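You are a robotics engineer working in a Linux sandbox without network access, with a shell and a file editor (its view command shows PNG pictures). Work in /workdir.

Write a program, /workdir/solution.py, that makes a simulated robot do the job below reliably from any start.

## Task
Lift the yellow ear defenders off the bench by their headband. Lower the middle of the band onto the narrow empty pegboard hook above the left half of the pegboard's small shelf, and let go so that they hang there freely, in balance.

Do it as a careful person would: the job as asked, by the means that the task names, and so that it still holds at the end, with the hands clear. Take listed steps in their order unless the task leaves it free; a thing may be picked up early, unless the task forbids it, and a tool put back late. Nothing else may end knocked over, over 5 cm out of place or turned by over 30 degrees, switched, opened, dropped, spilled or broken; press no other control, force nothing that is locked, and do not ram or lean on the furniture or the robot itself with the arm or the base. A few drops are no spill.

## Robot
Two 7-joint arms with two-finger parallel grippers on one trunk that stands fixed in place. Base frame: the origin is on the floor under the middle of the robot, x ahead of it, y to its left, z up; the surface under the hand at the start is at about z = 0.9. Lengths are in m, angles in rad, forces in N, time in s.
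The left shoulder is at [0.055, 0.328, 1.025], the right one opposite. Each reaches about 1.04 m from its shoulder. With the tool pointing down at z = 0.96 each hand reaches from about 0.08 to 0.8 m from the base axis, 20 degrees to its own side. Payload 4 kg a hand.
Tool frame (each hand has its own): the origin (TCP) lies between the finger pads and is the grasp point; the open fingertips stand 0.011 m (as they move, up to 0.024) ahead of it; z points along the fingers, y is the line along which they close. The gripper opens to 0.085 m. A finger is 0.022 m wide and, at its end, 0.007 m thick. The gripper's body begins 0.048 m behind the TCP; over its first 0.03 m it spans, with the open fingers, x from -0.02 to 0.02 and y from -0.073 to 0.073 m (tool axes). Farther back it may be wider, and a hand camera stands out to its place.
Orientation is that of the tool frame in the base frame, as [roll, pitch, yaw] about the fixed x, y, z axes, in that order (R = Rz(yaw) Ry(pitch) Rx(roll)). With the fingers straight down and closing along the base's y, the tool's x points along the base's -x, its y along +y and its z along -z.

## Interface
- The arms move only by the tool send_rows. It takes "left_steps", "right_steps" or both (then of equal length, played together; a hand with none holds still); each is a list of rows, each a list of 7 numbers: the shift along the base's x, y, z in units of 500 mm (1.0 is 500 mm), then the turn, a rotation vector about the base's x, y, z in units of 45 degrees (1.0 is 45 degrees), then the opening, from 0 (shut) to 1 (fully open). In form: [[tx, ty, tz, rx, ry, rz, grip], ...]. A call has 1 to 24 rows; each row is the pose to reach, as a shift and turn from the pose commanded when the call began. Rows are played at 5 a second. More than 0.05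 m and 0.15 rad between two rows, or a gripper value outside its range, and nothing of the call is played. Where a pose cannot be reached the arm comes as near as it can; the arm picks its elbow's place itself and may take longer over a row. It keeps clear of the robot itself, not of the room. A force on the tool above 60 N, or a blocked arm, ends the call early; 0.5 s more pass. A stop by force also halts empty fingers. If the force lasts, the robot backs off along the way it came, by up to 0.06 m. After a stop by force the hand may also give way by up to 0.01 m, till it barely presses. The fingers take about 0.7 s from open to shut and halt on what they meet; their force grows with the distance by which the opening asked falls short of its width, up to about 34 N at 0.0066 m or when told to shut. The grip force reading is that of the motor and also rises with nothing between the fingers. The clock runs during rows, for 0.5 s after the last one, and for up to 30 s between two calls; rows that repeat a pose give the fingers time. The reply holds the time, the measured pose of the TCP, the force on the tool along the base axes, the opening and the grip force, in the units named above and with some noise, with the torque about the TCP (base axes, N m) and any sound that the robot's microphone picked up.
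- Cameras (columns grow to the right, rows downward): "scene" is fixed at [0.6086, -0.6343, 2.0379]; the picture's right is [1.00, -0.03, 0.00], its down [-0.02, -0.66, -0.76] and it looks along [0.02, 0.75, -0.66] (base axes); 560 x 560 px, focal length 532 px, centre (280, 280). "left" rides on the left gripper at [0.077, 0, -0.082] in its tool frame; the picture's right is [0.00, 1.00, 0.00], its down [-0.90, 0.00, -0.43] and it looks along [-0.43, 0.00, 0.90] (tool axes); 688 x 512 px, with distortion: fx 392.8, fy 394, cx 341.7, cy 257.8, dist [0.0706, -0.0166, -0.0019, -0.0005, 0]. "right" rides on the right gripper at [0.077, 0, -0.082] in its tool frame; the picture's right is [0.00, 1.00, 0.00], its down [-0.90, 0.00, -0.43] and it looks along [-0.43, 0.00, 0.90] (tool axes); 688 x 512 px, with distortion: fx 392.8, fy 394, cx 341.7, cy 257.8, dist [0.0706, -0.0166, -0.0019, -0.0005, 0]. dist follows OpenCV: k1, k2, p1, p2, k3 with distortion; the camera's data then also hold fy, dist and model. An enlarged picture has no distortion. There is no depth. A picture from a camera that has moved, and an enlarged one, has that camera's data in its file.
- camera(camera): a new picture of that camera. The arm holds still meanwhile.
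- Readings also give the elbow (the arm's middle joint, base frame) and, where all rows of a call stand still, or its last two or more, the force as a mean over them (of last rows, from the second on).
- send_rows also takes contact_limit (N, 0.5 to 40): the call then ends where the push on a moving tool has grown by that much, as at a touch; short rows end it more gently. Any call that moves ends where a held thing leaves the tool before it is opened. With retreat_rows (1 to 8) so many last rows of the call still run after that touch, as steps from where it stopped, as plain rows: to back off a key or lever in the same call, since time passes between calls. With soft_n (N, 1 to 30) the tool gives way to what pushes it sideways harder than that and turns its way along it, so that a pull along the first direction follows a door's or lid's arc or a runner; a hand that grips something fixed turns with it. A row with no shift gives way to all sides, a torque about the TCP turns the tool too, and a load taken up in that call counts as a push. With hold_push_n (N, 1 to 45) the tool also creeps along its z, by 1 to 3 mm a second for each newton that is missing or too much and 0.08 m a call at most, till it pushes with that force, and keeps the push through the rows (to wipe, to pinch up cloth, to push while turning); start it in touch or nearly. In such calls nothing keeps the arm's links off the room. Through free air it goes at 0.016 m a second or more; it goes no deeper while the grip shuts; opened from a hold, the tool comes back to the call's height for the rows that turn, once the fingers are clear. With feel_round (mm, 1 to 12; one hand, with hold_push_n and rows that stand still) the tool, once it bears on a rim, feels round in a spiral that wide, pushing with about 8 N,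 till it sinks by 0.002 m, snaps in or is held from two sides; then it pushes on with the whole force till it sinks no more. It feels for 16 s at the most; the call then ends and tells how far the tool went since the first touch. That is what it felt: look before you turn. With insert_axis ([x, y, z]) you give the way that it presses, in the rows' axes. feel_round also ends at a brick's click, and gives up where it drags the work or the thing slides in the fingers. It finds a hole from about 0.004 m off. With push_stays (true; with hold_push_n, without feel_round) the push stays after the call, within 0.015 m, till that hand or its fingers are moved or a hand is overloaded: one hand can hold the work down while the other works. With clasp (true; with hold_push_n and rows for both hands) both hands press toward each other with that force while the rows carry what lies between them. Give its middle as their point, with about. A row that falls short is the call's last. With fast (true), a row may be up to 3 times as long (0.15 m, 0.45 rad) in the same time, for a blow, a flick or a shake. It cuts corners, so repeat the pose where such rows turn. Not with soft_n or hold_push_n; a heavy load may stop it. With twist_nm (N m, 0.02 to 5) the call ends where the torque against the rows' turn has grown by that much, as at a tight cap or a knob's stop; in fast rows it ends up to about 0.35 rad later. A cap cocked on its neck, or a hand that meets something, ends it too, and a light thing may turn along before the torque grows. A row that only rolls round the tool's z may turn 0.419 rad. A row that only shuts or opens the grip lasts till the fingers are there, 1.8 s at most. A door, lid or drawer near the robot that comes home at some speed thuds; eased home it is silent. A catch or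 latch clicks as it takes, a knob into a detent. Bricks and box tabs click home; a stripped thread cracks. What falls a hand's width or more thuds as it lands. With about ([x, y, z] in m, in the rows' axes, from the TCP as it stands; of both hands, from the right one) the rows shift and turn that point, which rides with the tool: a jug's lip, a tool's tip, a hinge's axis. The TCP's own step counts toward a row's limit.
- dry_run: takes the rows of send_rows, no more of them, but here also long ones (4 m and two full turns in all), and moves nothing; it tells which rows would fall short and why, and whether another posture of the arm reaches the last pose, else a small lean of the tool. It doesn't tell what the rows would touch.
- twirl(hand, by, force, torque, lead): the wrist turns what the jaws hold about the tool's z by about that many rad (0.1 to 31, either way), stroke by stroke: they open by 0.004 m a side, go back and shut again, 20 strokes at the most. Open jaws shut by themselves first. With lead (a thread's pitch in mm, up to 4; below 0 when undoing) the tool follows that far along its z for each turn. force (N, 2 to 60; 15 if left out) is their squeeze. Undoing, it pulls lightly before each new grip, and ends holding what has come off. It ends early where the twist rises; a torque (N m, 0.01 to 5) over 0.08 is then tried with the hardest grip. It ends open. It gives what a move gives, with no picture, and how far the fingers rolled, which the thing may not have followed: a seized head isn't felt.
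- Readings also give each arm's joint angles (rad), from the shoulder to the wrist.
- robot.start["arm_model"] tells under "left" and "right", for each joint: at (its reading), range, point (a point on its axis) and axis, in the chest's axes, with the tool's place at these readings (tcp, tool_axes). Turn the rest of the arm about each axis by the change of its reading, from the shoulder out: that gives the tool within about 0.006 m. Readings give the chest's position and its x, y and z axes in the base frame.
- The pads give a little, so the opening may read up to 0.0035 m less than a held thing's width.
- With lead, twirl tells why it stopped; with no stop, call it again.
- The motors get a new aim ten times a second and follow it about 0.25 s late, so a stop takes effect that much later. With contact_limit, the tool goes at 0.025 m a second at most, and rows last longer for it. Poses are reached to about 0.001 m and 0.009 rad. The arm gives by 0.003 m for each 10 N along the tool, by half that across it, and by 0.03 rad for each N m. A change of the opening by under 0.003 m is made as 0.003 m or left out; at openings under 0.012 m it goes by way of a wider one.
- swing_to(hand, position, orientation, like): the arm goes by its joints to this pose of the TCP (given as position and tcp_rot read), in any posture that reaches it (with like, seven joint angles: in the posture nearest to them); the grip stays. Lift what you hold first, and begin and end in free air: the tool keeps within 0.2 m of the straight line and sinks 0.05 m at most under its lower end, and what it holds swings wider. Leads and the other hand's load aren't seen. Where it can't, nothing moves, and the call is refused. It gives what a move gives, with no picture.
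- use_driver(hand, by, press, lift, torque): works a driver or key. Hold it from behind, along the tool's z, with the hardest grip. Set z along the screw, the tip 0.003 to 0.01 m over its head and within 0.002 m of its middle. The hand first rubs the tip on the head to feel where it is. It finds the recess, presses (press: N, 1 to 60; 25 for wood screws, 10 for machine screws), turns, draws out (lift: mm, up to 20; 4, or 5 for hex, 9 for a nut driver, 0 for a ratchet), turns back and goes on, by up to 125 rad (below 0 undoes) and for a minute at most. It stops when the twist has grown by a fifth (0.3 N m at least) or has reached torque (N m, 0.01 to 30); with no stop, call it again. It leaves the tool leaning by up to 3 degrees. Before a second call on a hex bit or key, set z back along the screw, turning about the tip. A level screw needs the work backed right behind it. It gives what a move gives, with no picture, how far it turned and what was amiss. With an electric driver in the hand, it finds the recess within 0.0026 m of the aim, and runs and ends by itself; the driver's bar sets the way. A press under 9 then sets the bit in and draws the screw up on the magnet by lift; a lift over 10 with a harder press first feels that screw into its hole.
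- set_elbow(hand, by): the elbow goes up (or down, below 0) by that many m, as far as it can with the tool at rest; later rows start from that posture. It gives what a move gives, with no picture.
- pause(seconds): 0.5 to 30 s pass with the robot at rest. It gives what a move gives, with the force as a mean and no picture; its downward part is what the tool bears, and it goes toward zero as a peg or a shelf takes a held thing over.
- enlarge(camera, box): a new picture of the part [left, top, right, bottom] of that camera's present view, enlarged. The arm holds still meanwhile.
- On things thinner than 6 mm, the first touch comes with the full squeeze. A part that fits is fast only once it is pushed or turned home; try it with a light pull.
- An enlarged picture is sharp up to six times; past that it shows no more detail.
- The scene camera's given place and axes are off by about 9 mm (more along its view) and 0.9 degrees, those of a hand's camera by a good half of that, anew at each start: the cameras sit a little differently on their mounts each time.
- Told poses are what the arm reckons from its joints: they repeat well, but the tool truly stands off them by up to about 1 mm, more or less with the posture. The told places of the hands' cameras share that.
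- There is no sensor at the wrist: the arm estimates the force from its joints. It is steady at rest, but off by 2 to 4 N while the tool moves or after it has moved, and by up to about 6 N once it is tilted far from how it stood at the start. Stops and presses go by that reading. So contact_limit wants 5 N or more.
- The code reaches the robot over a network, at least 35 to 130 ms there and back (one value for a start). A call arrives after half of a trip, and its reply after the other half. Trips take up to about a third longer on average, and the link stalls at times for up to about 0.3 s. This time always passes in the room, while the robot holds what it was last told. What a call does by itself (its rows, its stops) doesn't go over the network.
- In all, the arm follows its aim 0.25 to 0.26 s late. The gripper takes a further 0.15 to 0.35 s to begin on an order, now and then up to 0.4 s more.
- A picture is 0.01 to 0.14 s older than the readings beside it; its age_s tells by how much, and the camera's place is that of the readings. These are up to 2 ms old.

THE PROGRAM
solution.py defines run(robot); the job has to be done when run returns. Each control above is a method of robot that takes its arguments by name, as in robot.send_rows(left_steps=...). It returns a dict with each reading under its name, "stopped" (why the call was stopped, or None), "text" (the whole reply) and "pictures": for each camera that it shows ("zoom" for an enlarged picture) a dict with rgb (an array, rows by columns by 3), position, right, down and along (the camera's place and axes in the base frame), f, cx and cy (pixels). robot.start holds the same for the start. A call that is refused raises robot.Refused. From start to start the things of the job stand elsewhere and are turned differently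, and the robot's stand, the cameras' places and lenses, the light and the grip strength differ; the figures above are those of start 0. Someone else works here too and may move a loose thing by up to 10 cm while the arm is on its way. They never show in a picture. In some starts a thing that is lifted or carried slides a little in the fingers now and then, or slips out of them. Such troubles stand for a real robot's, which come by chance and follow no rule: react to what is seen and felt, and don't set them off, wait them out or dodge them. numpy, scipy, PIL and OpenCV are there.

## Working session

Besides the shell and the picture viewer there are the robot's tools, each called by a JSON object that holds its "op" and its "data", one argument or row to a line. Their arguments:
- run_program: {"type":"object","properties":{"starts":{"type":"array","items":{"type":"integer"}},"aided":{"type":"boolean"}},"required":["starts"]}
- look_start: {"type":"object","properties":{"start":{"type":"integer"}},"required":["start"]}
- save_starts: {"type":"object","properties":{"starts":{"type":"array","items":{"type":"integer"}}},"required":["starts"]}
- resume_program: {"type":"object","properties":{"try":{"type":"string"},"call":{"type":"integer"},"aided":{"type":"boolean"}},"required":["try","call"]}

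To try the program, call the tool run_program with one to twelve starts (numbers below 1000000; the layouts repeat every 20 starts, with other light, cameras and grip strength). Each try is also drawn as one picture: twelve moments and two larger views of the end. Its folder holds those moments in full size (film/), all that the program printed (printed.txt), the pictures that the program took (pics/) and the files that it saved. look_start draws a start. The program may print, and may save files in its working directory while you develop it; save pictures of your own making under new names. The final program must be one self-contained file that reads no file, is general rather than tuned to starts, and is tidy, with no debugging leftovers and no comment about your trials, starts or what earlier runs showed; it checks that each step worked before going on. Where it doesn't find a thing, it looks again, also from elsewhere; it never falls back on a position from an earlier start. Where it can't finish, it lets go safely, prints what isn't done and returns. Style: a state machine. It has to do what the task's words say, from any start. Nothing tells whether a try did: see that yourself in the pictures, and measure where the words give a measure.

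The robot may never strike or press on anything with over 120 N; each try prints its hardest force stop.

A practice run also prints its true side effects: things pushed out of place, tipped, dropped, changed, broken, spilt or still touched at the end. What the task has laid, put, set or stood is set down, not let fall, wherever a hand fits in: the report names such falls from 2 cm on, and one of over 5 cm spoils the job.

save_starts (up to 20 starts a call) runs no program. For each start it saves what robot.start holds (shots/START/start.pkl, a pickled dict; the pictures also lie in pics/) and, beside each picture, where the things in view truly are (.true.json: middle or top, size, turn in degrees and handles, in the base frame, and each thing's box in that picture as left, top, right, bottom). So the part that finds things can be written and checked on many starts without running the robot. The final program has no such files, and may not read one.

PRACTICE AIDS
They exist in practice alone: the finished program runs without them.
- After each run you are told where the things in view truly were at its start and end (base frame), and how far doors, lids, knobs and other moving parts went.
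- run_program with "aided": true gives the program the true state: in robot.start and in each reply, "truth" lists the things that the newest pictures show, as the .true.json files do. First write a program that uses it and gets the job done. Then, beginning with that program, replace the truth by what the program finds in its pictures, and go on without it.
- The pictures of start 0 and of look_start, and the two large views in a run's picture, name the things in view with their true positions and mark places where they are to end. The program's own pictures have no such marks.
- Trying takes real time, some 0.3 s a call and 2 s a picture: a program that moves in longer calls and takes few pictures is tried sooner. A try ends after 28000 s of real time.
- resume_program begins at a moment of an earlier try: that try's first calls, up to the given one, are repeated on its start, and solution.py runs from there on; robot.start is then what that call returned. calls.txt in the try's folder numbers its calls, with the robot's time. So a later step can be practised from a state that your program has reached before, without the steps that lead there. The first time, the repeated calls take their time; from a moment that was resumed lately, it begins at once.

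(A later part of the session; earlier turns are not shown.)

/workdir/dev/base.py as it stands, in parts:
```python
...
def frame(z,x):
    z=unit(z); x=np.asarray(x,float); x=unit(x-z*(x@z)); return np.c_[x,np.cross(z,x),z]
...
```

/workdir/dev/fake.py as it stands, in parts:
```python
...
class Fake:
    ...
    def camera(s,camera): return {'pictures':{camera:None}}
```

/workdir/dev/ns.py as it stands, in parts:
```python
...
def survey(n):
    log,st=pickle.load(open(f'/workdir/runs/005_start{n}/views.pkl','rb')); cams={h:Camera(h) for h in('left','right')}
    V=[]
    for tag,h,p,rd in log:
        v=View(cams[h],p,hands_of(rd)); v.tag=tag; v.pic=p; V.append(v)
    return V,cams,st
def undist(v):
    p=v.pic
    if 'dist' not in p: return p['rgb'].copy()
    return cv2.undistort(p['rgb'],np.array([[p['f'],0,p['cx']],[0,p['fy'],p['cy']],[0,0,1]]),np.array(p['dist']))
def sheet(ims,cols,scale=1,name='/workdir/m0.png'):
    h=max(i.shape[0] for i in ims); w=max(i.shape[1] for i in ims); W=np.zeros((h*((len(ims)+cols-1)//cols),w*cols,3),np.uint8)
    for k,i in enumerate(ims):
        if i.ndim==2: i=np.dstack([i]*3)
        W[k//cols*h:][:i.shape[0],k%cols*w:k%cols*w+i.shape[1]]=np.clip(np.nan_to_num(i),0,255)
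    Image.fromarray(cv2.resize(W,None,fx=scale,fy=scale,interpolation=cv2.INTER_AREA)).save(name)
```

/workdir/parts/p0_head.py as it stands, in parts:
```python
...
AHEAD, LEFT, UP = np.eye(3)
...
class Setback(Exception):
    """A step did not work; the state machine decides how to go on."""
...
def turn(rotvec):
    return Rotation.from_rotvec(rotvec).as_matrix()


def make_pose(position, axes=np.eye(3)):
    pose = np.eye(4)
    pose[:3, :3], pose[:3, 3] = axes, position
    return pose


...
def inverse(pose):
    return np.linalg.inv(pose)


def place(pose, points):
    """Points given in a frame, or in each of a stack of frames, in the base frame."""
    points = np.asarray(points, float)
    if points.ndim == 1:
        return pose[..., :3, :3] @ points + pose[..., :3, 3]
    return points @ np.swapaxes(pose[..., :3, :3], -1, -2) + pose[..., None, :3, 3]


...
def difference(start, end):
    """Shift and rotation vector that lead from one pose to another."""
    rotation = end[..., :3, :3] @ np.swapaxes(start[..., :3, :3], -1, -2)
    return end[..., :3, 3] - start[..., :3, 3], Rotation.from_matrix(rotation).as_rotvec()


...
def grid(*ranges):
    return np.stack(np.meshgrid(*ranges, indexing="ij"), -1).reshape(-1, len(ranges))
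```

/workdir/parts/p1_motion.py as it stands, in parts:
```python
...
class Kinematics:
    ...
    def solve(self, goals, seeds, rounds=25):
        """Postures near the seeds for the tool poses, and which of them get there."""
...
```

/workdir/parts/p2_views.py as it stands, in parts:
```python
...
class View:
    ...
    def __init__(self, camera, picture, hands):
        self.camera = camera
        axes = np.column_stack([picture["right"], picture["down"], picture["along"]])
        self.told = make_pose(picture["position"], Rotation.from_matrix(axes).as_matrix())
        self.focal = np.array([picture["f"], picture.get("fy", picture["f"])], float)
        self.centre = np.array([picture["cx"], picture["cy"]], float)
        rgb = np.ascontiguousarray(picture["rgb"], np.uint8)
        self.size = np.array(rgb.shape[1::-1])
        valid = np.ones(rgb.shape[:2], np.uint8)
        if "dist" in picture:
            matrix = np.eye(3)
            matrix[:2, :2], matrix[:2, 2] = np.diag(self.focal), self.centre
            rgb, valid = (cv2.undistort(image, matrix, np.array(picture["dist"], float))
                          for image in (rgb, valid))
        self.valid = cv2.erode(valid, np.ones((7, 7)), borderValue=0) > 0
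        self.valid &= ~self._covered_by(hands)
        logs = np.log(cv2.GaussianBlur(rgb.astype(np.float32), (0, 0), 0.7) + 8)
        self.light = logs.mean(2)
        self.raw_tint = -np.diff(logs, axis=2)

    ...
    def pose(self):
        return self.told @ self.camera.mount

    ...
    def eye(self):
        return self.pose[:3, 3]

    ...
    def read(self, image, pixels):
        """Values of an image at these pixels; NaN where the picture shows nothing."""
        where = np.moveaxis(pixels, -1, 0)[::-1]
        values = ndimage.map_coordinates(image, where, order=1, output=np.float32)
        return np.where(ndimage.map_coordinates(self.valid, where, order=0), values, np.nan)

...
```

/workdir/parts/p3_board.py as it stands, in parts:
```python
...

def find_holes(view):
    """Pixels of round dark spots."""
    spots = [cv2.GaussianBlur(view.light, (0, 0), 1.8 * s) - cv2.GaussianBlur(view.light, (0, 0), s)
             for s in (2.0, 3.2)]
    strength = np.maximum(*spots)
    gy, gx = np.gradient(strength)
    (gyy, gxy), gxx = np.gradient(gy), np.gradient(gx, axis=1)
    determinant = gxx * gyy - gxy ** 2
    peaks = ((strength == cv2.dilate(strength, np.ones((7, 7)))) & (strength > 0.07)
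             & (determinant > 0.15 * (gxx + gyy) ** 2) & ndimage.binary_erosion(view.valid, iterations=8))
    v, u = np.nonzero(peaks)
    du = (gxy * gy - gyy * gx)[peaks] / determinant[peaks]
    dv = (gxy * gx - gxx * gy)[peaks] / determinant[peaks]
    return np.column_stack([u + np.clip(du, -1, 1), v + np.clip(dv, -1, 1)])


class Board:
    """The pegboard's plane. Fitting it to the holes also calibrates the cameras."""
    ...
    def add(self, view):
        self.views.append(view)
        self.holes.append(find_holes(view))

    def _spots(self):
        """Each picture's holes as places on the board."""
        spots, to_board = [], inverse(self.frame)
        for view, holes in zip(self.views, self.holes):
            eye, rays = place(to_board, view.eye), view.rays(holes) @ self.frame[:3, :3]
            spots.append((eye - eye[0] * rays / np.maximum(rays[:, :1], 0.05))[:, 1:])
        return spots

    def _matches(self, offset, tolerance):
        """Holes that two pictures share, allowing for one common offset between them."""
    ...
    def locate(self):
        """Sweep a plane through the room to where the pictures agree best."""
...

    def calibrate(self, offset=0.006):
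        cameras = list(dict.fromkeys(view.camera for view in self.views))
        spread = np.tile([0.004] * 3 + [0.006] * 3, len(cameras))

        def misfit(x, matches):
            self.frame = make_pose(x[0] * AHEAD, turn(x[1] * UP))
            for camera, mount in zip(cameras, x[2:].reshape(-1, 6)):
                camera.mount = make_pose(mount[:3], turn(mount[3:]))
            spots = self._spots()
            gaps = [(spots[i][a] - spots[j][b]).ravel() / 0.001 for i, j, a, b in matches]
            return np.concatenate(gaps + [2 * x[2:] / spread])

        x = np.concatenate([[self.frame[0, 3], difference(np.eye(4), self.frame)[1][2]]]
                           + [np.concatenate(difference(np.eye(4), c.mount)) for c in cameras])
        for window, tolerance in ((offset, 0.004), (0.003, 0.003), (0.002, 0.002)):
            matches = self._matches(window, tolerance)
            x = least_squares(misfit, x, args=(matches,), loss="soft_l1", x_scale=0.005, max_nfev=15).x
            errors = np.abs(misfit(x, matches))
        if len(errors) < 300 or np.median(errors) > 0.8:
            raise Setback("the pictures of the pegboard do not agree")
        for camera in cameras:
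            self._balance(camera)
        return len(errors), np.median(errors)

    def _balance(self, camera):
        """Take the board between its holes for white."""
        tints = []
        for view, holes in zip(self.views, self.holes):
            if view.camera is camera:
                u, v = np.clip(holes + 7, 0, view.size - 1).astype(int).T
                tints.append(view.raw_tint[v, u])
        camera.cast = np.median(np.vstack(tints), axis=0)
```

```bash
cd /workdir; cat dev/fitm.py dev/fake.py dev/phys.py; nproc; free -g
```

```text
from base import *; from io_ import *
from scipy.optimize import least_squares
import scipy.ndimage as ndi
P0=dict(rx=.0535,ry=.0535,ht=.0033,ht2=.003,hw=.0175,end=1.88,tip=.7,cy=-.078,hy=.05,hz=.041,ex=2.3,x0=.007,xa=.011,x1=.021,xb=.038,xc=.053,x2=.061,s0=.85,sa=.98,s1=1.,sb=.95,sc=.75,s2=.45,sq=1.0,tl=0.0)
def parts(m):
    out=[]
    ang=np.linspace(-1,1,19)*m['end']
    def ring(a,k):
        r=np.array([np.sin(a),np.cos(a),0]); c=np.array([m['rx']*r[0],m['ry']*r[1],0]); w=m['hw']*(m['tip'] if k in(0,18) else 1); t=m['ht'] if abs(a)<0.9 else m['ht2']
        return [c+r*t*i+[0,0,w*j] for i,j in((1,.85),(.4,1),(-.4,1),(-1,.85),(-1,-.85),(-.4,-1),(.4,-1),(1,-.85))]
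    for k in range(18): out.append((1,np.array(ring(ang[k],k)+ring(ang[k+1],k+1))))
    a=np.linspace(0,2*np.pi,28,endpoint=False); e=2/m['ex']; y=np.sign(np.cos(a))*np.abs(np.cos(a))**e*m['hy']; z=np.sign(np.sin(a))*np.abs(np.sin(a))**e*m['hz']
    for sg in(-1,1):
        oval=lambda x,s:np.c_[sg*(x+m['tl']*y*s),m['cy']+y*s,z*s]
        out.append((1,np.vstack([oval(m['x0'],m['s0']),oval(m['xa'],m['sa']),oval(m['x1'],m['sq'])])))
        out.append((2,np.vstack([oval(m['x1'],1.0),oval(m['xb'],m['sb']),oval(m['xc'],m['sc']),oval(m['x2'],m['s2'])])))
    return out
def pin(pic):
    q=dict(pic)
    if 'dist' in q:
        K=np.array([[q['f'],0,q['cx']],[0,q['fy'],q['cy']],[0,0,1]]); q['rgb']=cv2.undistort(q['rgb'],K,np.array(q.pop('dist')))
    return q
def contour(pic,pts,p,R):
    H,W=pic['rgb'].shape[:2]; ids=np.zeros((H,W),np.uint8); eye=(pic['position']-p)@R
    d=[np.linalg.norm(V.mean(0)-eye) for c,V in pts]
    for k in(18,20):
        x1=pts[k+1][1][0,0]; outside=(eye[0]-x1)*np.sign(x1)>0; d[k]=d[k+1]+(1e-4 if outside else -1e-4)
    order=np.argsort(d)[::-1]; S=[]; off=np.cumsum([0]+[len(V) for c,V in pts]); cls=np.zeros(len(pts)+1,int)
    for n,k in enumerate(order):
        c,V=pts[k]; u=proj(pic,V@R.T+p); h=cv2.convexHull(u.astype(np.float32),returnPoints=False)[:,0]; cls[n+1]=c
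        cv2.fillConvexPoly(ids,np.int32(np.round(u[h]*16)),n+1,shift=4)
        for i,j in zip(h,np.roll(h,-1)):
            e=u[j]-u[i]; l=np.linalg.norm(e)
            m=int(l/8+0.7)
            for t in (np.arange(m)+.5)/max(m,1): S.append([off[k]+i,off[k]+j,t,*(u[i]+t*e),e[1]/l,-e[0]/l,n+1])
    S=np.array(S); at=lambda o:ndi.map_coordinates(ids,(S[:,3:5]+o*S[:,5:7]).T[::-1],order=0)
    me=S[:,7].astype(int); i,o=at(-2),at(2.5)
    keep=(cls[i]==cls[me])&(cls[o]!=cls[me])&(o<me)&(S[:,3]>8)&(S[:,4]>8)&(S[:,3]<W-8)&(S[:,4]<H-8)
    return S[keep],cls[me[keep]],cls[ids]
def feats(rgb):
    l=np.log(cv2.GaussianBlur(rgb.astype(np.float32),(0,0),0.8)+8); return np.dstack([l.mean(2),l[...,0]-l[...,1],l[...,1]-l[...,2]])
def probs(F,lab):
    b=np.clip(((F-[2.5,-.3,-.3])/[.2,.04,.05]).astype(int),0,[15,31,31]); idx=(b[...,0]*32+b[...,1])*32+b[...,2]
    near=cv2.dilate((lab>0).astype(np.uint8),np.ones((41,41)))>0; Hs=[]
    for c in range(3):
        m=(cv2.erode((lab==c).astype(np.uint8),np.ones((3,3)))>0)&near
        h=ndi.gaussian_filter(np.bincount(idx[m],minlength=16*32*32).reshape(16,32,32).astype(float),0.7).ravel(); Hs.append(h/h.sum()+1e-6)
    Hs=np.array(Hs); Hs/=Hs.sum(0); return Hs[:,idx]
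def edges(Pm,S,c,L):
    o=np.arange(-L,L+.1,.5); U=S[:,None,3:5]+o[None,:,None]*S[:,None,5:7]
    v=ndi.map_coordinates(Pm,[np.repeat(c[:,None],len(o),1),U[...,1],U[...,0]],order=1,mode='nearest')
    k=np.r_[np.ones(8),0,-np.ones(8)]/8; g=ndi.correlate1d(v,k,axis=1,mode='nearest'); w=g*np.exp(-.5*(o/L)**2); j=w.argmax(1)
    return o[j],g[np.arange(len(j)),j]
def rest(t):
    R=Rot.from_euler('z',t['yaw'],degrees=True).as_matrix()@Rot.from_euler('x',-t['tilt']*0-10,degrees=True).as_matrix()
    return np.array(t['handles'][0])-0.055*R[:,1],R
if __name__=='__main__':
    t0={'yaw':102,'tilt':0,'handles':[[0.499,-0.06,0.917]]}; t11={'yaw':-84,'tilt':0,'handles':[[0.593,-0.051,0.917]]}
    V=[(load(f'../runs/003_start0/pics/{n}_zoom.png'),*rest(t0)) for n in('004','007','011','014')]+[(load(f'../runs/002_start0/pics/{n}_zoom.png'),*rest(t0)) for n in('009','013')]+[(load(f'../runs/003_start0/pics/032_left.png'),*rest(t0))]
    RH=np.array([[0,-1,0],[0,0,1],[-1,0,0]],float).T@Rot.from_euler('z',0.07).as_matrix()
    V.append((load('../runs/004_start11/pics/039_zoom.png'),np.array([0.5502, -0.0206, 1.52])+[.008,-.042,.0285]-0.055*RH[:,1],RH))
    V.append((load('../runs/004_start11/pics/011_left.png'),*rest(t11)))
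    V=[[pin(v[0]),v[1],v[2]] for v in V]; F=[feats(v[0]['rgb']) for v in V]; m=dict(P0); keys=[k for k in m if k!='s1']
    sc=np.array([.003 if abs(P0[k])<.1 and k!='tl' else .1 for k in keys]); x0=np.array([P0[k] for k in keys])
    for it,L in enumerate([30,30,20,20,14,14,10,10,8,8,6,6,5,5]):
        pts=parts(m); D=[]
        for (pic,p,R),f in zip(V,F):
            S,c,lab=contour(pic,pts,p,R); d,g=edges(probs(f,lab),S,c,L); k=g>0.4; D.append((S[k],d[k]))
        def res(x):
            mm=dict(m,**dict(zip(keys,x[:len(keys)]*sc+x0))); A=np.vstack([v for c,v in parts(mm)]); r=[]
            for n,((pic,p,R),(S,d)) in enumerate(zip(V,D)):
                y=x[len(keys)+6*n:][:6]; X=A[S[:,0].astype(int)]*(1-S[:,2:3])+A[S[:,1].astype(int)]*S[:,2:3]
                u=proj(pic,X@(Rot.from_rotvec(y[3:]*.05).as_matrix()@R).T+p+y[:3]*.005); r.append(((u-S[:,3:5])*S[:,5:7]).sum(1)-d); r.append(y*.5)
            Ar=A@Rot.from_euler('x',-10,degrees=True).as_matrix().T; ext=np.ptp(Ar,axis=0)
            return np.concatenate(r+[x[:len(keys)]*(1 if it>3 else 30),np.repeat((ext-[.126,.191,.082])*[0,2000,2000],30)])
        x=least_squares(res,np.r_[(np.array([m[k] for k in keys])-x0)/sc,np.zeros(6*len(V))],loss='cauchy',f_scale=L/4,max_nfev=8).x
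        m.update(zip(keys,x[:len(keys)]*sc+x0))
        for n,v in enumerate(V):
            y=x[len(keys)+6*n:][:6]; v[1]=v[1]+y[:3]*.005; v[2]=Rot.from_rotvec(y[3:]*.05).as_matrix()@v[2]
        print(it,[round(float(np.median(np.abs(d))),1) for S,d in D])
    print({k:round(float(v),4) for k,v in m.items()}); ims=[]
    for pic,p,R in V:
        print(p,Rot.from_matrix(R).as_euler('xyz',degrees=True))
        S,c,lab=contour(pic,parts(m),p,R); im=pic['rgb'].copy()
        for u,cc in zip(S[:,3:5],c): cv2.circle(im,tuple(np.int32(u.round())),1,(0,255,0) if cc==1 else (255,0,255),-1)
        ims.append(im[:510,100:620])
    Image.fromarray(np.vstack([np.hstack(ims[k:k+3]) for k in(0,3,6)])).save('../m0.png')
# kinematic stand-in for the robot, for checking planning offline
import pickle,numpy as np
from scipy.spatial.transform import Rotation
class Fake:
    class Refused(Exception): pass
    def __init__(s,n,ns):
        s.start=pickle.load(open(f'/workdir/shots/{n}/start.pkl','rb')); s.r={k:v for k,v in s.start.items() if k!='pictures'}; s.ns=ns
        s.kin={h:ns['Kinematics'](s.start,h) for h in('left','right')}; s.trace=[]
    def setq(s,h,q):
        T=s.kin[h].forward(q)[0][0]; s.r['t']+=np.abs(np.array(q)-s.r[h+'_joint angles']).max()/0.35+.6
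        s.r[h+'_joint angles']=list(q); s.r[h+'_position']=list(T[:3,3]); s.r[h+'_tcp_rot']=list(Rotation.from_matrix(T[:3,:3]).as_euler('xyz')); s.trace.append((h,np.array(q)))
    def swing_to(s,hand,position,orientation,like): s.setq(hand,like); return dict(s.r)
    def camera(s,camera): return {'pictures':{camera:None}}
def truth(r,name='ear'):
    for t in r.get('truth',[]):
        if name in t['name']: return t
def body(t):
    Rz=Rot.from_euler('z',t['yaw'],degrees=True).as_matrix(); R=Rz@Rot.from_euler('x',-10,degrees=True).as_matrix()
    return np.array(t['handles'][0])-0.054*R[:,1],R
def grasp(phi,b,up=0.008):
    f,bb=np.radians([phi,b]); t=np.array([np.cos(f),np.sin(f),0]); n=np.array([0,0,1.])
    R=frame(-n*np.cos(bb)+t*np.sin(bb),t)
    return 0.054*np.array([-np.sin(f),np.cos(f),0])-up*R[:,2],R
def track(ch,q,poses):
    out=[]
    for p,R in poses:
        Q,ok=ch.ik(p,R,q,margin=0.05)
        q=Q[0]; out.append(q)
        if not ok[0]: print('track fails',p)
    return out
def show(b,tag):
    r=b.r; print(tag,'t',r['t'],'p',r['left_position'],'F',r['left_contact_force'],'M',r['left_moment'],'o',r['left_opening'],r['left_gripper_force'],'q',r['left_joint angles'],r['stopped'],[l for l in r['text'].split('\n') if ':' not in l or 'sound' in l or 'heard' in l])
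def tell(b,cam='scene'):
    b.pic(cam); t=truth(b.log[-1][2]); print('   truth',t)
    if t:
        p,R=pose(b.r,'left'); print('   in tool: centre',(t['centre']-p)@R,'handle',(t['handles'][0]-p)@R)
def swingq(b,ch,h,q):
    q0=np.array(b.r[h+'_joint angles']); n=int(np.ceil(np.abs(q-q0).max()/0.8))
    for k in range(1,n+1):
        qq=q0+(q-q0)*k/n; p,R,_,_=ch.fk(qq); b.swing(h,p[0],R[0],qq)
def run(robot):
    b=Bot(robot); L=Chain(robot.start,'left'); Rr=Chain(robot.start,'right')
    H=np.array(truth(robot.start,'hook')['top']); po,Ro=body(truth(robot.start)); gp,gR=grasp(55,20)
    p,R=po+Ro@gp,Ro@gR; print('grasp',p,R)
    pre=p-0.10*R[:,2]+[0,0,0.03]
    q=best_like(L,pre,R,np.array(b.r['left_joint angles'])); print(q)
    b.go("left",[0.37,0.05,1.15]); swingq(b,L,'left',q); b.go('left',pre,R,g=0.5); show(b,'pre'); b.pic('left','pre')
    b.go('left',p-0.04*R[:,2],R); b.go('left',p,R,step=0.015); show(b,'at'); b.pic('left','at')
    b.go('left',p,R,g=0.0); show(b,'closed'); tell(b,'left')
    b.go('left',p+[0,0,0.10],R,step=0.015); show(b,'lifted'); tell(b,'left')
    b.r=robot.pause(seconds=2); show(b,'pause'); tell(b,'left')
    RH=np.array([[0,-1,0],[0,0,1],[-1,0,0]],float).T
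    Rh=RH@gR; ph=H+[-0.002,0,-0.051]+RH@gp
    b.go('left',[0.37,0.0,1.15],R,step=0.025); show(b,'moved'); tell(b,'left')
    mid=np.array([0.55,-0.02,1.52])
    q=best_like(L,mid,Rh,np.array([-2.3,-0.5,-2.0,1.5,0.5,0.5,0.0])); print(q)
    q1=best_like(L,np.array([0.38,0.0,1.35]),Rh,q); print(q1)
    swingq(b,L,'left',q1); show(b,'upright'); tell(b,'left')
    swingq(b,L,'left',q); show(b,'mid'); tell(b,'left')
    E=mid-RH@gp+[0,0,-0.04]
    for eye in ([0.30,-0.18,1.42],[0.55,-0.30,1.47],[0.45,-0.22,1.32],[0.4,-0.25,1.58]):
        if viewpose(b,Rr,'right',eye,E,[0,0,-1]):
            pic=b.pic('right','held'); u=proj(pic,E)[0]; w=0.115*393/np.linalg.norm(E-eye)
            b.zoom('right',[u[0]-w,u[1]-w,u[0]+w,u[1]+w],'held')
    viewpose(b,Rr,'right',[0.62,-0.2,1.52],H-[0,0,0.05],[0,0,-1])
    b.go('left',ph+[-0.10,0,0.025],Rh,step=0.02); show(b,'front'); tell(b,'left'); b.pic('right')
    b.go('left',ph+[0,0,0.025],Rh,step=0.01); show(b,'over'); tell(b,'left'); b.pic('right')
    for dz in (0.006,0.003,0.001,-0.001,-0.003):
        b.go('left',ph+[0,0,dz],Rh,step=0.005); b.r=robot.pause(seconds=0.6); show(b,'dz %g'%dz)
    tell(b,'left'); b.pic('right')
    b.go('left',ph+[0,0,dz],Rh,g=0.35); show(b,'open'); tell(b,'left')
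    b.go('left',ph+[0,0,dz]-0.08*Rh[:,2],Rh,step=0.01); show(b,'back'); tell(b,'left')
    b.r=robot.pause(seconds=3);tell(b,'left'); b.pic('right')
    b.save()
2
               total        used        free      shared  buff/cache   available
Mem:               3           0           3           0           0           3
Swap:              0           0           0
```

```bash
cd /workdir/dev; cat > t6.py <<'E'
from ns import *
for n in (1,5,15):
    V,cams,st=survey(n); B=Board(); t=time.time()
    for v in V:
        if v.tag=='far': B.add(v)
    B.locate(); m=lambda:[np.concatenate(difference(np.eye(4),c.mount))*1000 for c in cams.values()]
    for v in V:
        if v.tag=='near': B.add(v)
    for k in range(4):
        print(n,B.calibrate(),B.frame[0,3].round(4),B.frame[1,0].round(4),np.round(m(),1).ravel())
    sp=B._spots()
    for i,j,a,b in B._matches(0.002,0.002):
        g=(sp[i][a]-sp[j][b])*1000; print('   ',i,j,len(a),g.mean(0).round(2),g.std(0).round(2))
    d=cKDTree(sp[0]).query(sp[0],2)[0][:,1]; print('pitch',np.median(d))
E
python t6.py
```

```text
1 (6862, np.float64(0.6405524814249164)) 0.8764 0.0022 [ -3.9   0.9   1.3  -6.9   7.7  -2.1   2.   -9.6 -15.4 -19.4  -2.1   1. ]
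1 (6900, np.float64(0.6447401668369657)) 0.8764 0.0022 [ -3.9   0.9   1.3  -6.9   7.8  -2.2   1.9  -9.6 -15.3 -19.4  -2.    0.9]
1 (6898, np.float64(0.6482326647351405)) 0.8764 0.0023 [ -3.9   0.9   1.3  -6.9   7.8  -2.1   1.9  -9.5 -15.3 -19.3  -1.9   1. ]
1 (6898, np.float64(0.6475117057025276)) 0.8764 0.0023 [ -3.9   0.9   1.3  -6.9   7.8  -2.1   1.9  -9.5 -15.3 -19.3  -1.9   1. ]
    0 1 215 [ 0.17 -0.61] [0.37 0.36]
    0 2 196 [ 0.1  -0.98] [0.41 0.35]
    0 3 240 [-0.18  1.03] [0.71 0.72]
    0 4 143 [-0.55  0.21] [0.93 0.67]
    0 5 153 [-0.48 -0.68] [0.57 0.65]
    0 6 95 [ 0.78 -0.16] [0.5  0.43]
    0 7 87 [-0.43  1.46] [0.51 0.97]
    1 2 191 [-0.13 -0.33] [0.38 0.18]
    1 3 188 [-0.55  1.67] [0.46 0.73]
    1 4 127 [-0.52  1.06] [0.65 0.36]
    1 5 151 [-0.67 -0.08] [0.55 0.69]
    1 6 72 [0.23 0.69] [0.25 0.18]
    1 7 81 [-0.62  1.92] [0.49 0.89]
    2 3 171 [-0.4   1.99] [0.38 0.75]
    2 4 125 [-0.62  1.34] [0.75 0.48]
    2 5 132 [-0.57  0.34] [0.66 0.65]
    2 6 76 [0.22 0.94] [0.19 0.32]
    2 7 80 [-0.55  2.23] [0.46 0.9 ]
    3 4 126 [-0.16 -0.55] [0.74 0.63]
    3 5 117 [-0.27 -1.97] [0.69 0.85]
    3 6 87 [ 0.46 -1.02] [0.3 0.7]
    3 7 72 [-0.45  0.41] [0.6  1.01]
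    4 5 91 [-0.4  -0.77] [0.49 0.68]
    4 6 65 [ 1.23 -0.36] [0.73 0.43]
    4 7 87 [0.21 1.59] [0.51 1.15]
    5 6 54 [1.27 0.05] [0.17 0.38]
    5 7 63 [0.53 1.14] [0.44 0.71]
    6 7 63 [-0.86  1.45] [0.53 0.84]
pitch 0.02416642016850517
5 (7114, np.float64(0.6137362927973733)) 0.8775 0.0019 [-3.3  0.2  2.9 -0.8  2.7 -7.4  0.9  0.3 -1.8 -1.7 -7.1  5.3]
5 (7114, np.float64(0.6137362048038719)) 0.8775 0.0019 [-3.3  0.2  2.9 -0.8  2.7 -7.4  0.9  0.3 -1.8 -1.7 -7.1  5.3]
5 (7114, np.float64(0.6137361993650003)) 0.8775 0.0019 [-3.3  0.2  2.9 -0.8  2.7 -7.4  0.9  0.3 -1.8 -1.7 -7.1  5.3]
5 (7114, np.float64(0.6137362037113014)) 0.8775 0.0019 [-3.3  0.2  2.9 -0.8  2.7 -7.4  0.9  0.3 -1.8 -1.7 -7.1  5.3]
    0 1 215 [ 0.21 -0.95] [0.38 0.36]
    0 2 196 [-0.17 -1.26] [0.32 0.37]
    0 3 243 [-0.32  0.34] [0.54 0.35]
    0 4 166 [-0.56  0.09] [0.53 0.54]
    0 5 154 [-0.69 -0.34] [0.55 0.41]
    0 6 90 [0.88 0.14] [0.27 0.46]
    0 7 110 [-0.41  0.39] [0.52 0.67]
    1 2 193 [-0.35 -0.35] [0.33 0.27]
    1 3 189 [-0.65  1.2 ] [0.49 0.32]
    1 4 128 [-0.65  1.15] [0.35 0.25]
    1 5 155 [-0.89  0.55] [0.55 0.27]
    1 6 71 [0.69 1.13] [0.16 0.21]
    1 7 85 [-0.57  1.26] [0.5  0.45]
    2 3 172 [-0.24  1.57] [0.46 0.33]
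    2 4 125 [-0.34  1.43] [0.46 0.45]
    2 5 134 [-0.52  0.93] [0.63 0.31]
    2 6 75 [0.88 1.27] [0.27 0.33]
    2 7 86 [-0.28  1.42] [0.5  0.48]
    3 4 176 [-0.46 -0.23] [0.58 0.46]
    3 5 129 [-0.38 -0.66] [0.78 0.34]
    3 6 81 [ 0.91 -0.32] [0.28 0.51]
    3 7 111 [-0.33 -0.08] [0.74 0.57]
    4 5 94 [-0.52 -0.42] [0.43 0.29]
    4 6 79 [ 1.43 -0.08] [0.39 0.39]
    4 7 103 [0.1  0.23] [0.44 0.37]
    5 6 53 [1.86 0.37] [0.14 0.31]
    5 7 60 [0.72 0.46] [0.37 0.45]
    6 7 79 [-1.37  0.36] [0.44 0.43]
pitch 0.024173496808435863
15 (7518, np.float64(0.2298802932462346)) 0.88 0.0 [ 1.8 -4.8 -9.2  5.9 -4.7 -3.5  0.2 -0.1 -6.  -2.8 -0.4 -2. ]
15 (7518, np.float64(0.2298802950677914)) 0.88 0.0 [ 1.8 -4.8 -9.2  5.9 -4.7 -3.5  0.2 -0.1 -6.  -2.8 -0.4 -2. ]
15 (7518, np.float64(0.22988029469603322)) 0.88 0.0 [ 1.8 -4.8 -9.2  5.9 -4.7 -3.5  0.2 -0.1 -6.  -2.8 -0.4 -2. ]
15 (7518, np.float64(0.2298802970008701)) 0.88 0.0 [ 1.8 -4.8 -9.2  5.9 -4.7 -3.5  0.2 -0.1 -6.  -2.8 -0.4 -2. ]
    0 1 227 [-0.29 -0.06] [0.24 0.44]
    0 2 200 [-0.09 -0.06] [0.23 0.64]
    0 3 263 [ 0.04 -0.21] [0.33 0.39]
    0 4 166 [-0.14 -0.07] [0.28 0.57]
    0 5 164 [-0.11 -0.05] [0.38 0.59]
    0 6 97 [-0.58 -0.2 ] [0.13 0.5 ]
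    0 7 110 [ 0.   -0.56] [0.22 0.73]
    1 2 191 [ 0.18 -0.06] [0.24 0.28]
    1 3 218 [ 0.28 -0.15] [0.33 0.35]
    1 4 130 [0.01 0.17] [0.3  0.21]
    1 5 164 [0.14 0.01] [0.42 0.25]
    1 6 81 [-0.37  0.09] [0.12 0.17]
    1 7 86 [ 0.17 -0.2 ] [0.22 0.48]
    2 3 180 [ 0.16 -0.08] [0.3  0.36]
    2 4 131 [-0.05  0.31] [0.28 0.28]
    2 5 144 [0.06 0.03] [0.32 0.25]
    2 6 81 [-0.44  0.24] [0.21 0.18]
    2 7 83 [ 0.09 -0.04] [0.24 0.45]
    3 4 176 [-0.14  0.23] [0.35 0.43]
    3 5 152 [-0.16  0.15] [0.35 0.42]
    3 6 90 [-0.58  0.15] [0.31 0.43]
    3 7 120 [ 0.04 -0.25] [0.41 0.63]
    4 5 101 [ 0.12 -0.21] [0.22 0.18]
    4 6 79 [-0.51 -0.05] [0.24 0.16]
    4 7 103 [ 0.   -0.37] [0.43 0.36]
    5 6 61 [-0.55  0.14] [0.19 0.24]
    5 7 68 [ 0.06 -0.04] [0.3  0.29]
    6 7 87 [ 0.54 -0.28] [0.3  0.35]
pitch 0.02418806595758368
```

```bash
cd /workdir/dev; cat > t7.py <<'E'
from ns import *
for n in (1,5,15):
    V,cams,st=survey(n); B=Board(); t=time.time()
    for v in V:
        if v.tag=='far': B.add(v)
    B.locate()
    for v in V:
        if v.tag=='near': B.add(v)
    B.calibrate()
    sp=B._spots(); M=B._matches(0.002,0.002)
    good=[sorted(set(np.concatenate([a for i,j,a,b in M if i==k]+[b for i,j,a,b in M if j==k]))) for k in range(len(sp))]
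    s=sp[0][good[0]]
    nb=cKDTree(s).query(s,5)[1][:,1:]; d=(s[nb]-s[:,None]).reshape(-1,2); d=d[np.linalg.norm(d,axis=1)<0.03]
    py=np.median(np.abs(d[np.abs(d[:,0])>0.015,0])); pz=np.median(np.abs(d[np.abs(d[:,1])>0.015,1])); print(n,'pitch',py,pz, {k:(v if k!='rgb' else 0) for k,v in B.views[0].pic.items() if k in('f','fy','cx','cy','dist','age_s','model')})
    o=s[np.linalg.norm(s-[0.0,1.55],axis=1).argmin()]
    for k,v in enumerate(B.views):
        s=sp[k][good[k]]; h=B.holes[k][good[k]]; ij=np.round((s-o)/[py,pz]); P=np.c_[np.full(len(s),0.88),o+ij*[py,pz]]
        def res(x,free):
            T=v.told@make_pose(x[:3],turn(x[3:6])); l=place(inverse(T),P); u=l[:,:2]/l[:,2:]
            if free: return ((u*(1+x[9]*(u**2).sum(1,keepdims=True))*v.focal*(1+x[6])+v.centre+x[7:9]*100)-h).ravel()
            return (u*v.focal+v.centre-h).ravel()
        r=least_squares(res,np.zeros(6),args=(0,),loss='soft_l1',f_scale=.3); r2=least_squares(res,np.zeros(10),args=(1,),loss='soft_l1',f_scale=.3)
        print('  ',k,v.camera.name[0],len(s),(r.x*1000).round(1),np.median(np.abs(r.fun)).round(3),'|',(r2.x[6:]*100).round(1),np.median(np.abs(r2.fun)).round(3),v.pic.get('age_s'))
E
python t7.py
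```

```text
1 pitch 0.024294157090277352 0.024242923571769825 {'f': 392.8, 'cx': 341.7, 'cy': 257.8, 'fy': 394.0, 'dist': array([ 0.0706, -0.0166, -0.0019, -0.0005,  0.    ]), 'model': 'radial', 'age_s': 0.104}
   0 l 303 [ 5.8 -1.5 21.5 -6.  -9.7 -6.6] 2.521 | [ 9.4 32.2 56.3 -1.5] 1.071 0.104
   1 l 237 [ 22.1 -13.2  21.2 -22.  -30.8  -9.7] 1.855 | [  -93.1 -1247.9  1061.9     0. ] 1.567 0.089
   2 l 218 [-12.7 -21.6  26.7 -40.8  26.3   6.3] 1.332 | [-16.3  13.  -29.7  -6.8] 1.133 0.107
   3 r 274 [  0.7  -7.2 -10.1 -17.2  -1.6  -3.4] 3.898 | [ -99.  -109.4  -26.6   -0. ] 1.253 0.098
   4 r 167 [ 10.  -16.4  13.3 -23.1 -21.1  -9.9] 0.942 | [-40.3 -29.2 -60.6  -6.4] 1.083 0.078
   5 l 165 [-15.9  -1.   22.4  -9.1  39.6  -1.9] 1.857 | [ 75.8 409.6  88.4   8. ] 1.486 0.086
   6 l 99 [  8.2 -15.1  18.4 -43.2 -21.4  -8. ] 2.046 | [-10.7  41.8 -16.3  -4.7] 1.867 0.102
   7 r 102 [ 13.4  -5.8   6.3  -6.8 -12.9  -4.3] 0.998 | [-22.7  84.1  -6.   -2.2] 0.978 0.074
5 pitch 0.02429877084853249 0.02424538222238981 {'f': 392.8, 'cx': 341.7, 'cy': 257.8, 'fy': 394.0, 'dist': array([ 0.0706, -0.0166, -0.0019, -0.0005,  0.    ]), 'model': 'radial', 'age_s': 0.123}
   0 l 309 [  5.8  -1.9  21.   -0.7 -14.9  -7.7] 2.788 | [-27.2  78.5  17.7  -0.8] 1.178 0.123
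   1 l 239 [ 21.8 -12.4  22.4 -12.4 -36.1 -12.6] 1.891 | [  -92.1 -1284.6  1029.7     0. ] 1.392 0.12
   2 l 217 [-11.4 -20.6  28.  -33.1  19.3   4.2] 1.302 | [-15.3  12.1 -30.   -6.8] 1.107 0.105
   3 r 294 [ 1.5 -2.   1.3 -5.9 -9.8  3.5] 4.244 | [-15.5 -70.9  14.6  -0.4] 1.3 0.116
   4 r 206 [  9.  -23.2  22.7 -36.2 -25.6  -6.4] 1.517 | [-28.4 -19.5 -51.5  -7.1] 1.261 0.108
   5 l 168 [-13.8   0.1  23.4   1.8  32.1  -2.9] 1.965 | [ -99.3 -138.6  -27.3   -0. ] 1.832 0.1
   6 l 92 [  6.2 -14.3  18.9 -33.3 -20.3 -12.3] 1.844 | [ -9.2  28.6 -12.   -4.1] 1.724 0.122
   7 r 122 [ 20.7  -0.3  19.1   0.9 -43.7   4.6] 1.851 | [-80.5 186.1 -11.4  -0.3] 1.412 0.113
15 pitch 0.024299914008792486 0.02428049995416859 {'f': 392.8, 'cx': 341.7, 'cy': 257.8, 'fy': 394.0, 'dist': array([ 0.0706, -0.0166, -0.0019, -0.0005,  0.    ]), 'model': 'radial', 'age_s': 0.087}
   0 l 307 [ 10.4  -1.9   6.2  13.  -20.9  -6.1] 2.541 | [-98.9 105.5 -10.8  -0. ] 1.313 0.087
   1 l 248 [ 31.4 -22.3   3.6 -18.6 -51.3  -6.8] 1.958 | [  -93.4 -1293.6   966.2     0. ] 1.474 0.09
   2 l 216 [ -8.4 -25.7  11.4 -26.8  14.9   5.8] 1.409 | [-22.3  18.4 -40.6  -6.3] 1.148 0.084
   3 r 309 [-11.9  -3.8  -4.   -9.2  16.8  -3.4] 4.381 | [-99.  -98.  -17.2  -0. ] 1.328 0.086
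   4 r 200 [  8.6 -19.5  18.7 -34.4 -18.7 -13.3] 1.301 | [-19.4 -10.8 -35.1  -9.9] 1.113 0.087
   5 l 176 [-7.4 -3.4  9.3 10.8 20.7 -1.5] 2.153 | [ -99.  -133.5  -26.    -0. ] 1.753 0.092
   6 l 99 [ 12.5 -18.    3.8 -24.9 -26.9  -9.8] 1.795 | [-98.9  16.9 -90.5  -0. ] 1.569 0.098
   7 r 126 [ 16.2  -1.6  12.6  -4.9 -32.2  -2.6] 1.742 | [-99.3 186.1 -14.6  -0. ] 1.424 0.074
```

```bash
cd /workdir/dev; cat > t7.py <<'E'
from ns import *
for n in (1,5,6,10,15,16):
    V,cams,st=survey(n); B=Board(); t=time.time()
    for v in V:
        if v.tag=='far': B.add(v)
    B.locate()
    for v in V:
        if v.tag=='near': B.add(v)
    B.calibrate(); M=B._matches(0.002,0.0025)
    N=len(B.views); ci=[0 if v.camera.name=='left' else 1 for v in B.views]
    def res(x,wl,wp):
        F=make_pose(x[0]*AHEAD,turn(x[1]*UP)); c=x[2:24].reshape(2,11); pv=x[24:].reshape(N,6); S=[];D=[]
        for k,v in enumerate(B.views):
            m=c[ci[k]]; T=inverse(F)@v.told@make_pose(pv[k,:3],turn(pv[k,3:]))@make_pose(m[:3],turn(m[3:6]))
            u=(B.holes[k]-v.centre)/v.focal; u=(u*(1+m[6]+np.array([0,m[10]]))+m[7:9])*(1+m[9]*(u**2).sum(1,keepdims=True))
            r=np.c_[u,np.ones(len(u))]@T[:3,:3].T; e=T[:3,3]; S.append((e-e[0]*r/r[:,:1])[:,1:])
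        g=np.concatenate([(S[i][a]-S[j][b]).ravel()/0.0005 for i,j,a,b in M])
        return np.concatenate([g,(c[:,:6]/([.004]*3+[.006]*3)).ravel(),(c[:,6:]*wl).ravel(),(pv*wp).ravel()])
    for name,wl,wp in(('lens',50,1e6),('pose',1e6,1000),('both',50,1000)):
        x=np.zeros(24+6*N); x[0]=0.88
        r=least_squares(res,x,args=(wl,wp),loss='soft_l1',x_scale=.005,max_nfev=30); x=r.x
        print(n,name,(np.median(np.abs(r.fun))*.5).round(3),x[:2].round(4),(x[2:24]*1000).round(1).reshape(2,11).tolist(),'pose rms',(x[24:].reshape(N,6).std(0)*1000).round(1))
E
python t7.py
```

```text
1 lens 0.763 [0.8769 0.0001] [[-3.2, 1.7, 2.3, -3.4, 5.3, -1.7, -1.6, 1.5, 1.4, -1.1, 1.0], [1.7, -2.4, -8.4, -3.4, -1.4, 1.3, 3.8, 0.0, 3.5, 0.7, 2.0]] pose rms [0.3 0.1 0.  0.  0.  0. ]
1 pose 0.409 [ 0.878  -0.0008] [[-1.9, 1.1, 5.1, -3.4, 3.9, -1.5, 0.0, 0.0, 0.0, -0.0, 0.0], [1.5, -0.8, -5.9, -2.0, -0.3, 1.6, 0.0, -0.0, 0.0, -0.0, 0.0]] pose rms [1.1 1.1 1.7 0.6 0.9 0.8]
1 both 0.08 [0.8749 0.0001] [[-3.5, -1.0, 11.9, -8.8, 8.5, -5.3, -2.0, 0.8, -0.5, 0.5, 0.5], [2.1, -5.4, -0.8, -10.0, -1.1, -2.8, -1.2, 0.9, 1.3, -0.3, 0.2]] pose rms [2.  1.  2.7 0.5 0.5 0.3]
5 lens 0.518 [0.877  0.0005] [[-3.0, 0.2, 1.7, -0.6, 1.7, -5.7, -1.0, 0.2, 0.2, -0.5, 0.2], [-0.1, 0.1, -1.5, -0.9, -3.4, 4.5, 0.2, -2.1, 1.2, 0.0, -0.2]] pose rms [0.3 0.1 0.  0.  0.  0. ]
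5 pose 0.088 [ 0.8764 -0.0003] [[-2.7, -1.2, 11.4, -1.4, 2.3, -6.7, -0.0, 0.0, 0.0, 0.0, 0.0], [2.1, 0.4, 8.4, -0.1, -8.1, 4.6, -0.0, 0.0, 0.0, 0.0, 0.0]] pose rms [1.4 0.7 2.  0.9 0.8 0.9]
5 both 0.08 [ 0.8764 -0.0003] [[-3.0, -1.2, 9.8, -1.3, 1.7, -6.7, -0.8, 1.0, 0.4, 0.4, 0.1], [1.9, 0.4, 6.7, 0.4, -8.4, 4.7, -1.2, 0.6, 0.8, 0.1, 0.3]] pose rms [1.2 0.7 1.6 0.9 0.7 0.8]
6 lens 0.985 [0.8797 0.0004] [[-2.9, -2.6, -0.9, 2.3, -2.3, 1.2, 0.4, -1.7, -1.9, 0.2, -0.1], [5.8, 4.0, -0.0, -2.5, 3.8, -0.7, 0.2, 3.4, 2.4, 0.0, -0.0]] pose rms [0.1 0.  0.  0.  0.  0. ]
6 pose 0.535 [0.88   0.0004] [[-2.5, -2.2, -0.8, 3.2, -2.9, 2.3, -0.0, 0.0, -0.0, 0.0, -0.0], [5.1, 3.5, 0.3, -2.6, 3.8, -2.3, 0.0, 0.0, 0.0, -0.0, 0.0]] pose rms [1.2 0.9 0.4 0.7 1.  0.7]
6 both 0.081 [ 0.8765 -0.0009] [[-1.6, 0.2, 1.5, 9.1, -6.8, 4.4, -1.0, 1.1, 0.2, 0.8, 0.3], [4.9, 1.5, 5.1, -8.4, 7.0, -5.4, -0.1, 0.6, 1.2, 0.9, 0.0]] pose rms [1.5 0.5 1.7 0.9 0.9 0.8]
10 lens 0.529 [0.8803 0.0035] [[-0.6, -1.8, -6.7, 2.0, -0.1, 1.1, 3.5, -0.5, -1.0, 1.4, 0.3], [-0.5, 1.4, 5.5, -1.9, -1.5, 0.5, -3.3, -1.0, 1.1, -1.1, -0.4]] pose rms [0.  0.1 0.  0.  0.  0. ]
10 pose 0.214 [0.8806 0.0027] [[-0.5, -2.0, -6.0, 1.7, -0.4, 0.3, 0.0, 0.0, 0.0, 0.0, -0.0], [-0.6, 0.6, 5.2, -1.3, -1.5, -0.3, 0.0, 0.0, 0.0, -0.0, 0.0]] pose rms [0.5 0.8 1.9 0.7 0.8 0.4]
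10 both 0.091 [0.8749 0.0047] [[0.3, -2.3, 5.5, 3.2, -1.8, 2.0, -1.2, 0.8, 0.4, 0.6, 0.2], [0.5, 0.0, 25.9, -6.1, -4.8, 0.9, 2.5, 4.8, -1.7, 0.3, 2.9]] pose rms [2.6 0.8 3.4 0.5 1.4 0.7]
15 lens 0.476 [0.8805 0.0004] [[0.9, -5.3, -4.6, 3.7, -2.1, -1.2, 2.1, -1.0, -2.6, 0.8, 0.0], [1.1, 0.3, -1.6, -0.8, -0.9, -0.3, 0.8, -0.4, 0.5, -0.0, 0.4]] pose rms [0.2 0.1 0.  0.  0.  0. ]
15 pose 0.272 [ 0.8804 -0.0002] [[0.5, -5.2, -3.1, 4.2, -1.6, -0.7, -0.0, 0.0, -0.0, 0.0, -0.0], [0.9, 0.0, 0.2, -1.0, -0.8, -0.2, 0.0, -0.0, 0.0, -0.0, 0.0]] pose rms [0.7 0.6 0.8 0.6 0.3 0.1]
15 both 0.08 [ 0.8768 -0.0012] [[2.4, -5.2, 0.0, 7.0, -5.3, -2.4, -0.7, 1.2, 0.8, 0.6, 0.1], [0.7, -0.9, 5.4, -3.2, -1.8, -1.3, -0.7, 0.7, 0.7, 1.0, 0.1]] pose rms [2.2 0.7 2.6 0.7 0.9 0.3]
16 lens 0.881 [0.8784 0.0003] [[3.6, 2.5, -1.1, -0.6, 3.2, 1.9, 0.3, 2.5, 0.5, 0.1, 0.0], [-2.9, -0.4, -0.0, 0.0, -2.2, -0.5, -0.1, -1.9, -0.1, -0.1, -0.2]] pose rms [0.1 0.2 0.  0.  0.  0. ]
16 pose 0.27 [0.8793 0.    ] [[3.2, 2.3, -1.2, -0.3, 3.9, 2.0, -0.0, 0.0, -0.0, 0.0, 0.0], [-2.5, -0.5, -0.1, 0.0, -2.3, -0.8, -0.0, -0.0, 0.0, -0.0, -0.0]] pose rms [1.  0.9 0.7 0.3 0.8 0.4]
16 both 0.086 [ 0.8755 -0.0004] [[2.7, 3.2, 5.5, 1.9, 5.3, 10.2, -0.6, 0.9, 0.2, 0.5, 0.2], [-2.8, -1.9, 8.0, -1.9, -5.5, 5.1, -1.6, 0.8, 0.0, 0.3, 0.3]] pose rms [2.  0.9 2.9 0.8 0.6 0.9]
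```

```bash
cd /workdir; python - <<'E'
import re
p=open('parts/p0_head.py').read()
p=p.replace("from scipy.optimize import least_squares\n","")
p=p.replace('''    return np.stack(np.meshgrid(*ranges, indexing="ij"), -1).reshape(-1, len(ranges))
''','''    return np.stack(np.meshgrid(*ranges, indexing="ij"), -1).reshape(-1, len(ranges))


def nudge(six):
    """A pose from a shift and a rotation vector."""
    return make_pose(six[:3], turn(six[3:]))


def robust_fit(misfit, spread, rounds, start=None):
    """Unknowns, expected within `spread` of zero, that make the misfits (noise 1) small."""
    x = np.zeros(len(spread)) if start is None else start / spread
    for _ in range(rounds):
        errors = misfit(x * spread)
        rates = np.array([misfit((x + step) * spread) - errors for step in 1e-4 * np.eye(len(x))]) / 1e-4
        weighted = rates / (1 + (errors / max(1, 3 * np.median(np.abs(errors)))) ** 2)
        x = x - np.linalg.solve(weighted @ rates.T + np.eye(len(x)), weighted @ errors + x)
    return x * spread
''')
open('parts/p0_head.py','w').write(p)
p=open('parts/p2_views.py').read()
p=p.replace('''        self.focal = np.array''','''        self.play = np.eye(4)  # by how much the arm stood off its told pose
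        self.focal = np.array''')
p=p.replace("return self.told @ self.camera.mount","return self.told @ self.play @ self.camera.mount")
open('parts/p2_views.py','w').write(p)
p=open('parts/p3_board.py').read()
a=p.index("    def calibrate("); b=p.index("    def _balance")
p=p[:a]+'''    def calibrate(self, offset=0.006):
        """Fit the board's plane, the cameras' mounts and each picture's place together."""
        cameras = list(dict.fromkeys(view.camera for view in self.views))
        spread = np.concatenate([[1.0, 0.05], np.tile(MOUNT_SPREAD, len(cameras)),
                                 np.tile(PLAY_SPREAD, len(self.views))])

        def misfit(x):
            self.frame = make_pose(x[0] * AHEAD, turn(x[1] * UP))
            nudges = [nudge(six) for six in x[2:].reshape(-1, 6)]
            for camera, mount in zip(cameras, nudges):
                camera.mount = mount
            for view, play in zip(self.views, nudges[len(cameras):]):
                view.play = play
            spots = self._spots()
            reach = [x[0] - view.eye[0] for view in self.views]
            return np.concatenate([(spots[i][a] - spots[j][b]).ravel() / (reach[i] + reach[j]) / 0.0004
                                   for i, j, a, b in matches])

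        poses = [camera.mount for camera in cameras] + [view.play for view in self.views]
        x = np.concatenate([[self.frame[0, 3], self.frame[1, 0]]]
                           + [np.concatenate(difference(np.eye(4), pose)) for pose in poses])
        for window, tolerance in ((offset, 0.004), (0.002, 0.002)):
            matches = self._matches(window, tolerance)
            if not matches:
                raise Setback("the pictures of the pegboard share no holes")
            x = robust_fit(misfit, spread, 3, x)
            errors = np.abs(misfit(x))
        if len(errors) < 300 or np.median(errors) > 1.5:
            raise Setback("the pictures of the pegboard do not agree")
        for camera in cameras:
            self._balance(camera)
        return len(errors), np.median(errors)

'''+p[b:]
p=p.replace('''def find_holes''','''MOUNT_SPREAD = [0.003, 0.003, 0.005, 0.006, 0.006, 0.006]
PLAY_SPREAD = [0.0006] * 3 + [0.001] * 3


def find_holes''')
open('parts/p3_board.py','w').write(p)
E
cd dev; cat > t5.py <<'E'
from ns import *
for n in (1,5,6,10,15,16):
    V,cams,st=survey(n); B=Board(); t=time.time()
    for v in V:
        if v.tag=='far': B.add(v)
    B.locate(); m=lambda:[np.concatenate(difference(np.eye(4),c.mount))*1000 for c in cams.values()]
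    print(n,B.frame[0,3].round(4),B.frame[1,0].round(4),np.round(m(),1).ravel(),round(time.time()-t,1))
    for v in V:
        if v.tag=='near': B.add(v)
    r=B.calibrate(); pl=np.array([np.concatenate(difference(np.eye(4),v.play)) for v in B.views])*1000
    print('  ',B.frame[0,3].round(4),B.frame[1,0].round(4),np.round(m(),1).ravel(),r[0],r[1].round(2),np.sqrt((pl**2).mean(0)).round(1),round(time.time()-t,1))
E
python t5.py
```

```text
1 0.8779 -0.0004 [ -4.2  -0.4   3.2  -7.4   8.6  -2.6   1.5  -5.2 -11.7 -11.9  -1.9   0.1] 0.4
   0.8774 -0.0004 [ -4.2  -0.3   3.   -8.4   8.6  -4.    1.7  -5.1 -12.2 -10.7  -0.6  -1.7] 7156 0.22 [0.5 0.6 0.3 1.  0.9 0.3] 0.8
5 0.8775 -0.0008 [-3.  -0.1  2.6 -1.7  1.8 -5.   1.4  1.1 -1.7 -0.8 -9.1  6.7] 0.4
   0.8778 -0.0005 [-3.1 -0.5  4.1 -1.4  2.  -6.5  1.5  0.9  0.1  0.1 -8.2  4.9] 7114 0.22 [0.4 0.4 0.1 1.  0.7 0.8] 0.7
6 0.881 -0.0016 [-1.4 -0.1 -1.4  8.8 -6.5  5.   4.5  0.7  0.3 -8.7  7.6 -4.5] 0.4
   0.8786 -0.0009 [-2.   0.7 -3.6  9.5 -6.   4.1  5.1  2.  -0.8 -8.9  7.7 -5.8] 7146 0.22 [0.3 0.2 0.6 1.  0.8 0.9] 0.7
10 0.8764 0.0041 [ -1.   -0.5 -10.7   3.6  -2.2   2.6   1.8  -0.9   5.1  -7.7  -4.3   1.1] 0.4
   0.8782 0.0049 [-0.4 -1.2 -7.6  3.3 -1.1  1.8  1.  -1.6  8.4 -7.7 -3.2 -0.2] 5964 0.24 [0.3 0.5 0.5 0.6 1.  0.8] 0.6
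15 0.882 -0.0013 [ 1.9 -5.1 -5.9  7.  -4.6 -3.2  0.3 -1.6 -2.4 -2.7 -0.9 -1.6] 0.5
   0.8798 -0.001 [ 1.7 -4.3 -8.7  6.9 -4.4 -2.9  0.9 -0.4 -4.7 -3.3 -1.2 -1.6] 7498 0.22 [0.4 0.3 0.2 0.6 0.7 0.4] 0.8
16 0.8787 -0.0011 [ 2.3  3.9 -2.6  2.3  5.3 10.1 -2.5 -1.7 -1.2 -1.5 -5.6  5.2] 0.4
   0.8783 -0.0004 [ 2.4  4.5 -4.5  1.8  5.7 10.5 -2.7 -1.6 -2.9 -1.7 -5.2  5.2] 7134 0.22 [0.5 0.6 0.3 0.8 0.5 0.9] 0.8
```

```bash
cd /workdir/dev; cat > t8.py <<'E'
from ns import *
V,cams,st=survey(5)
sheet([undist(v) for v in V if v.tag!='bench'][:8],3,0.95)
E
python t8.py
```

```text
(no output)
```

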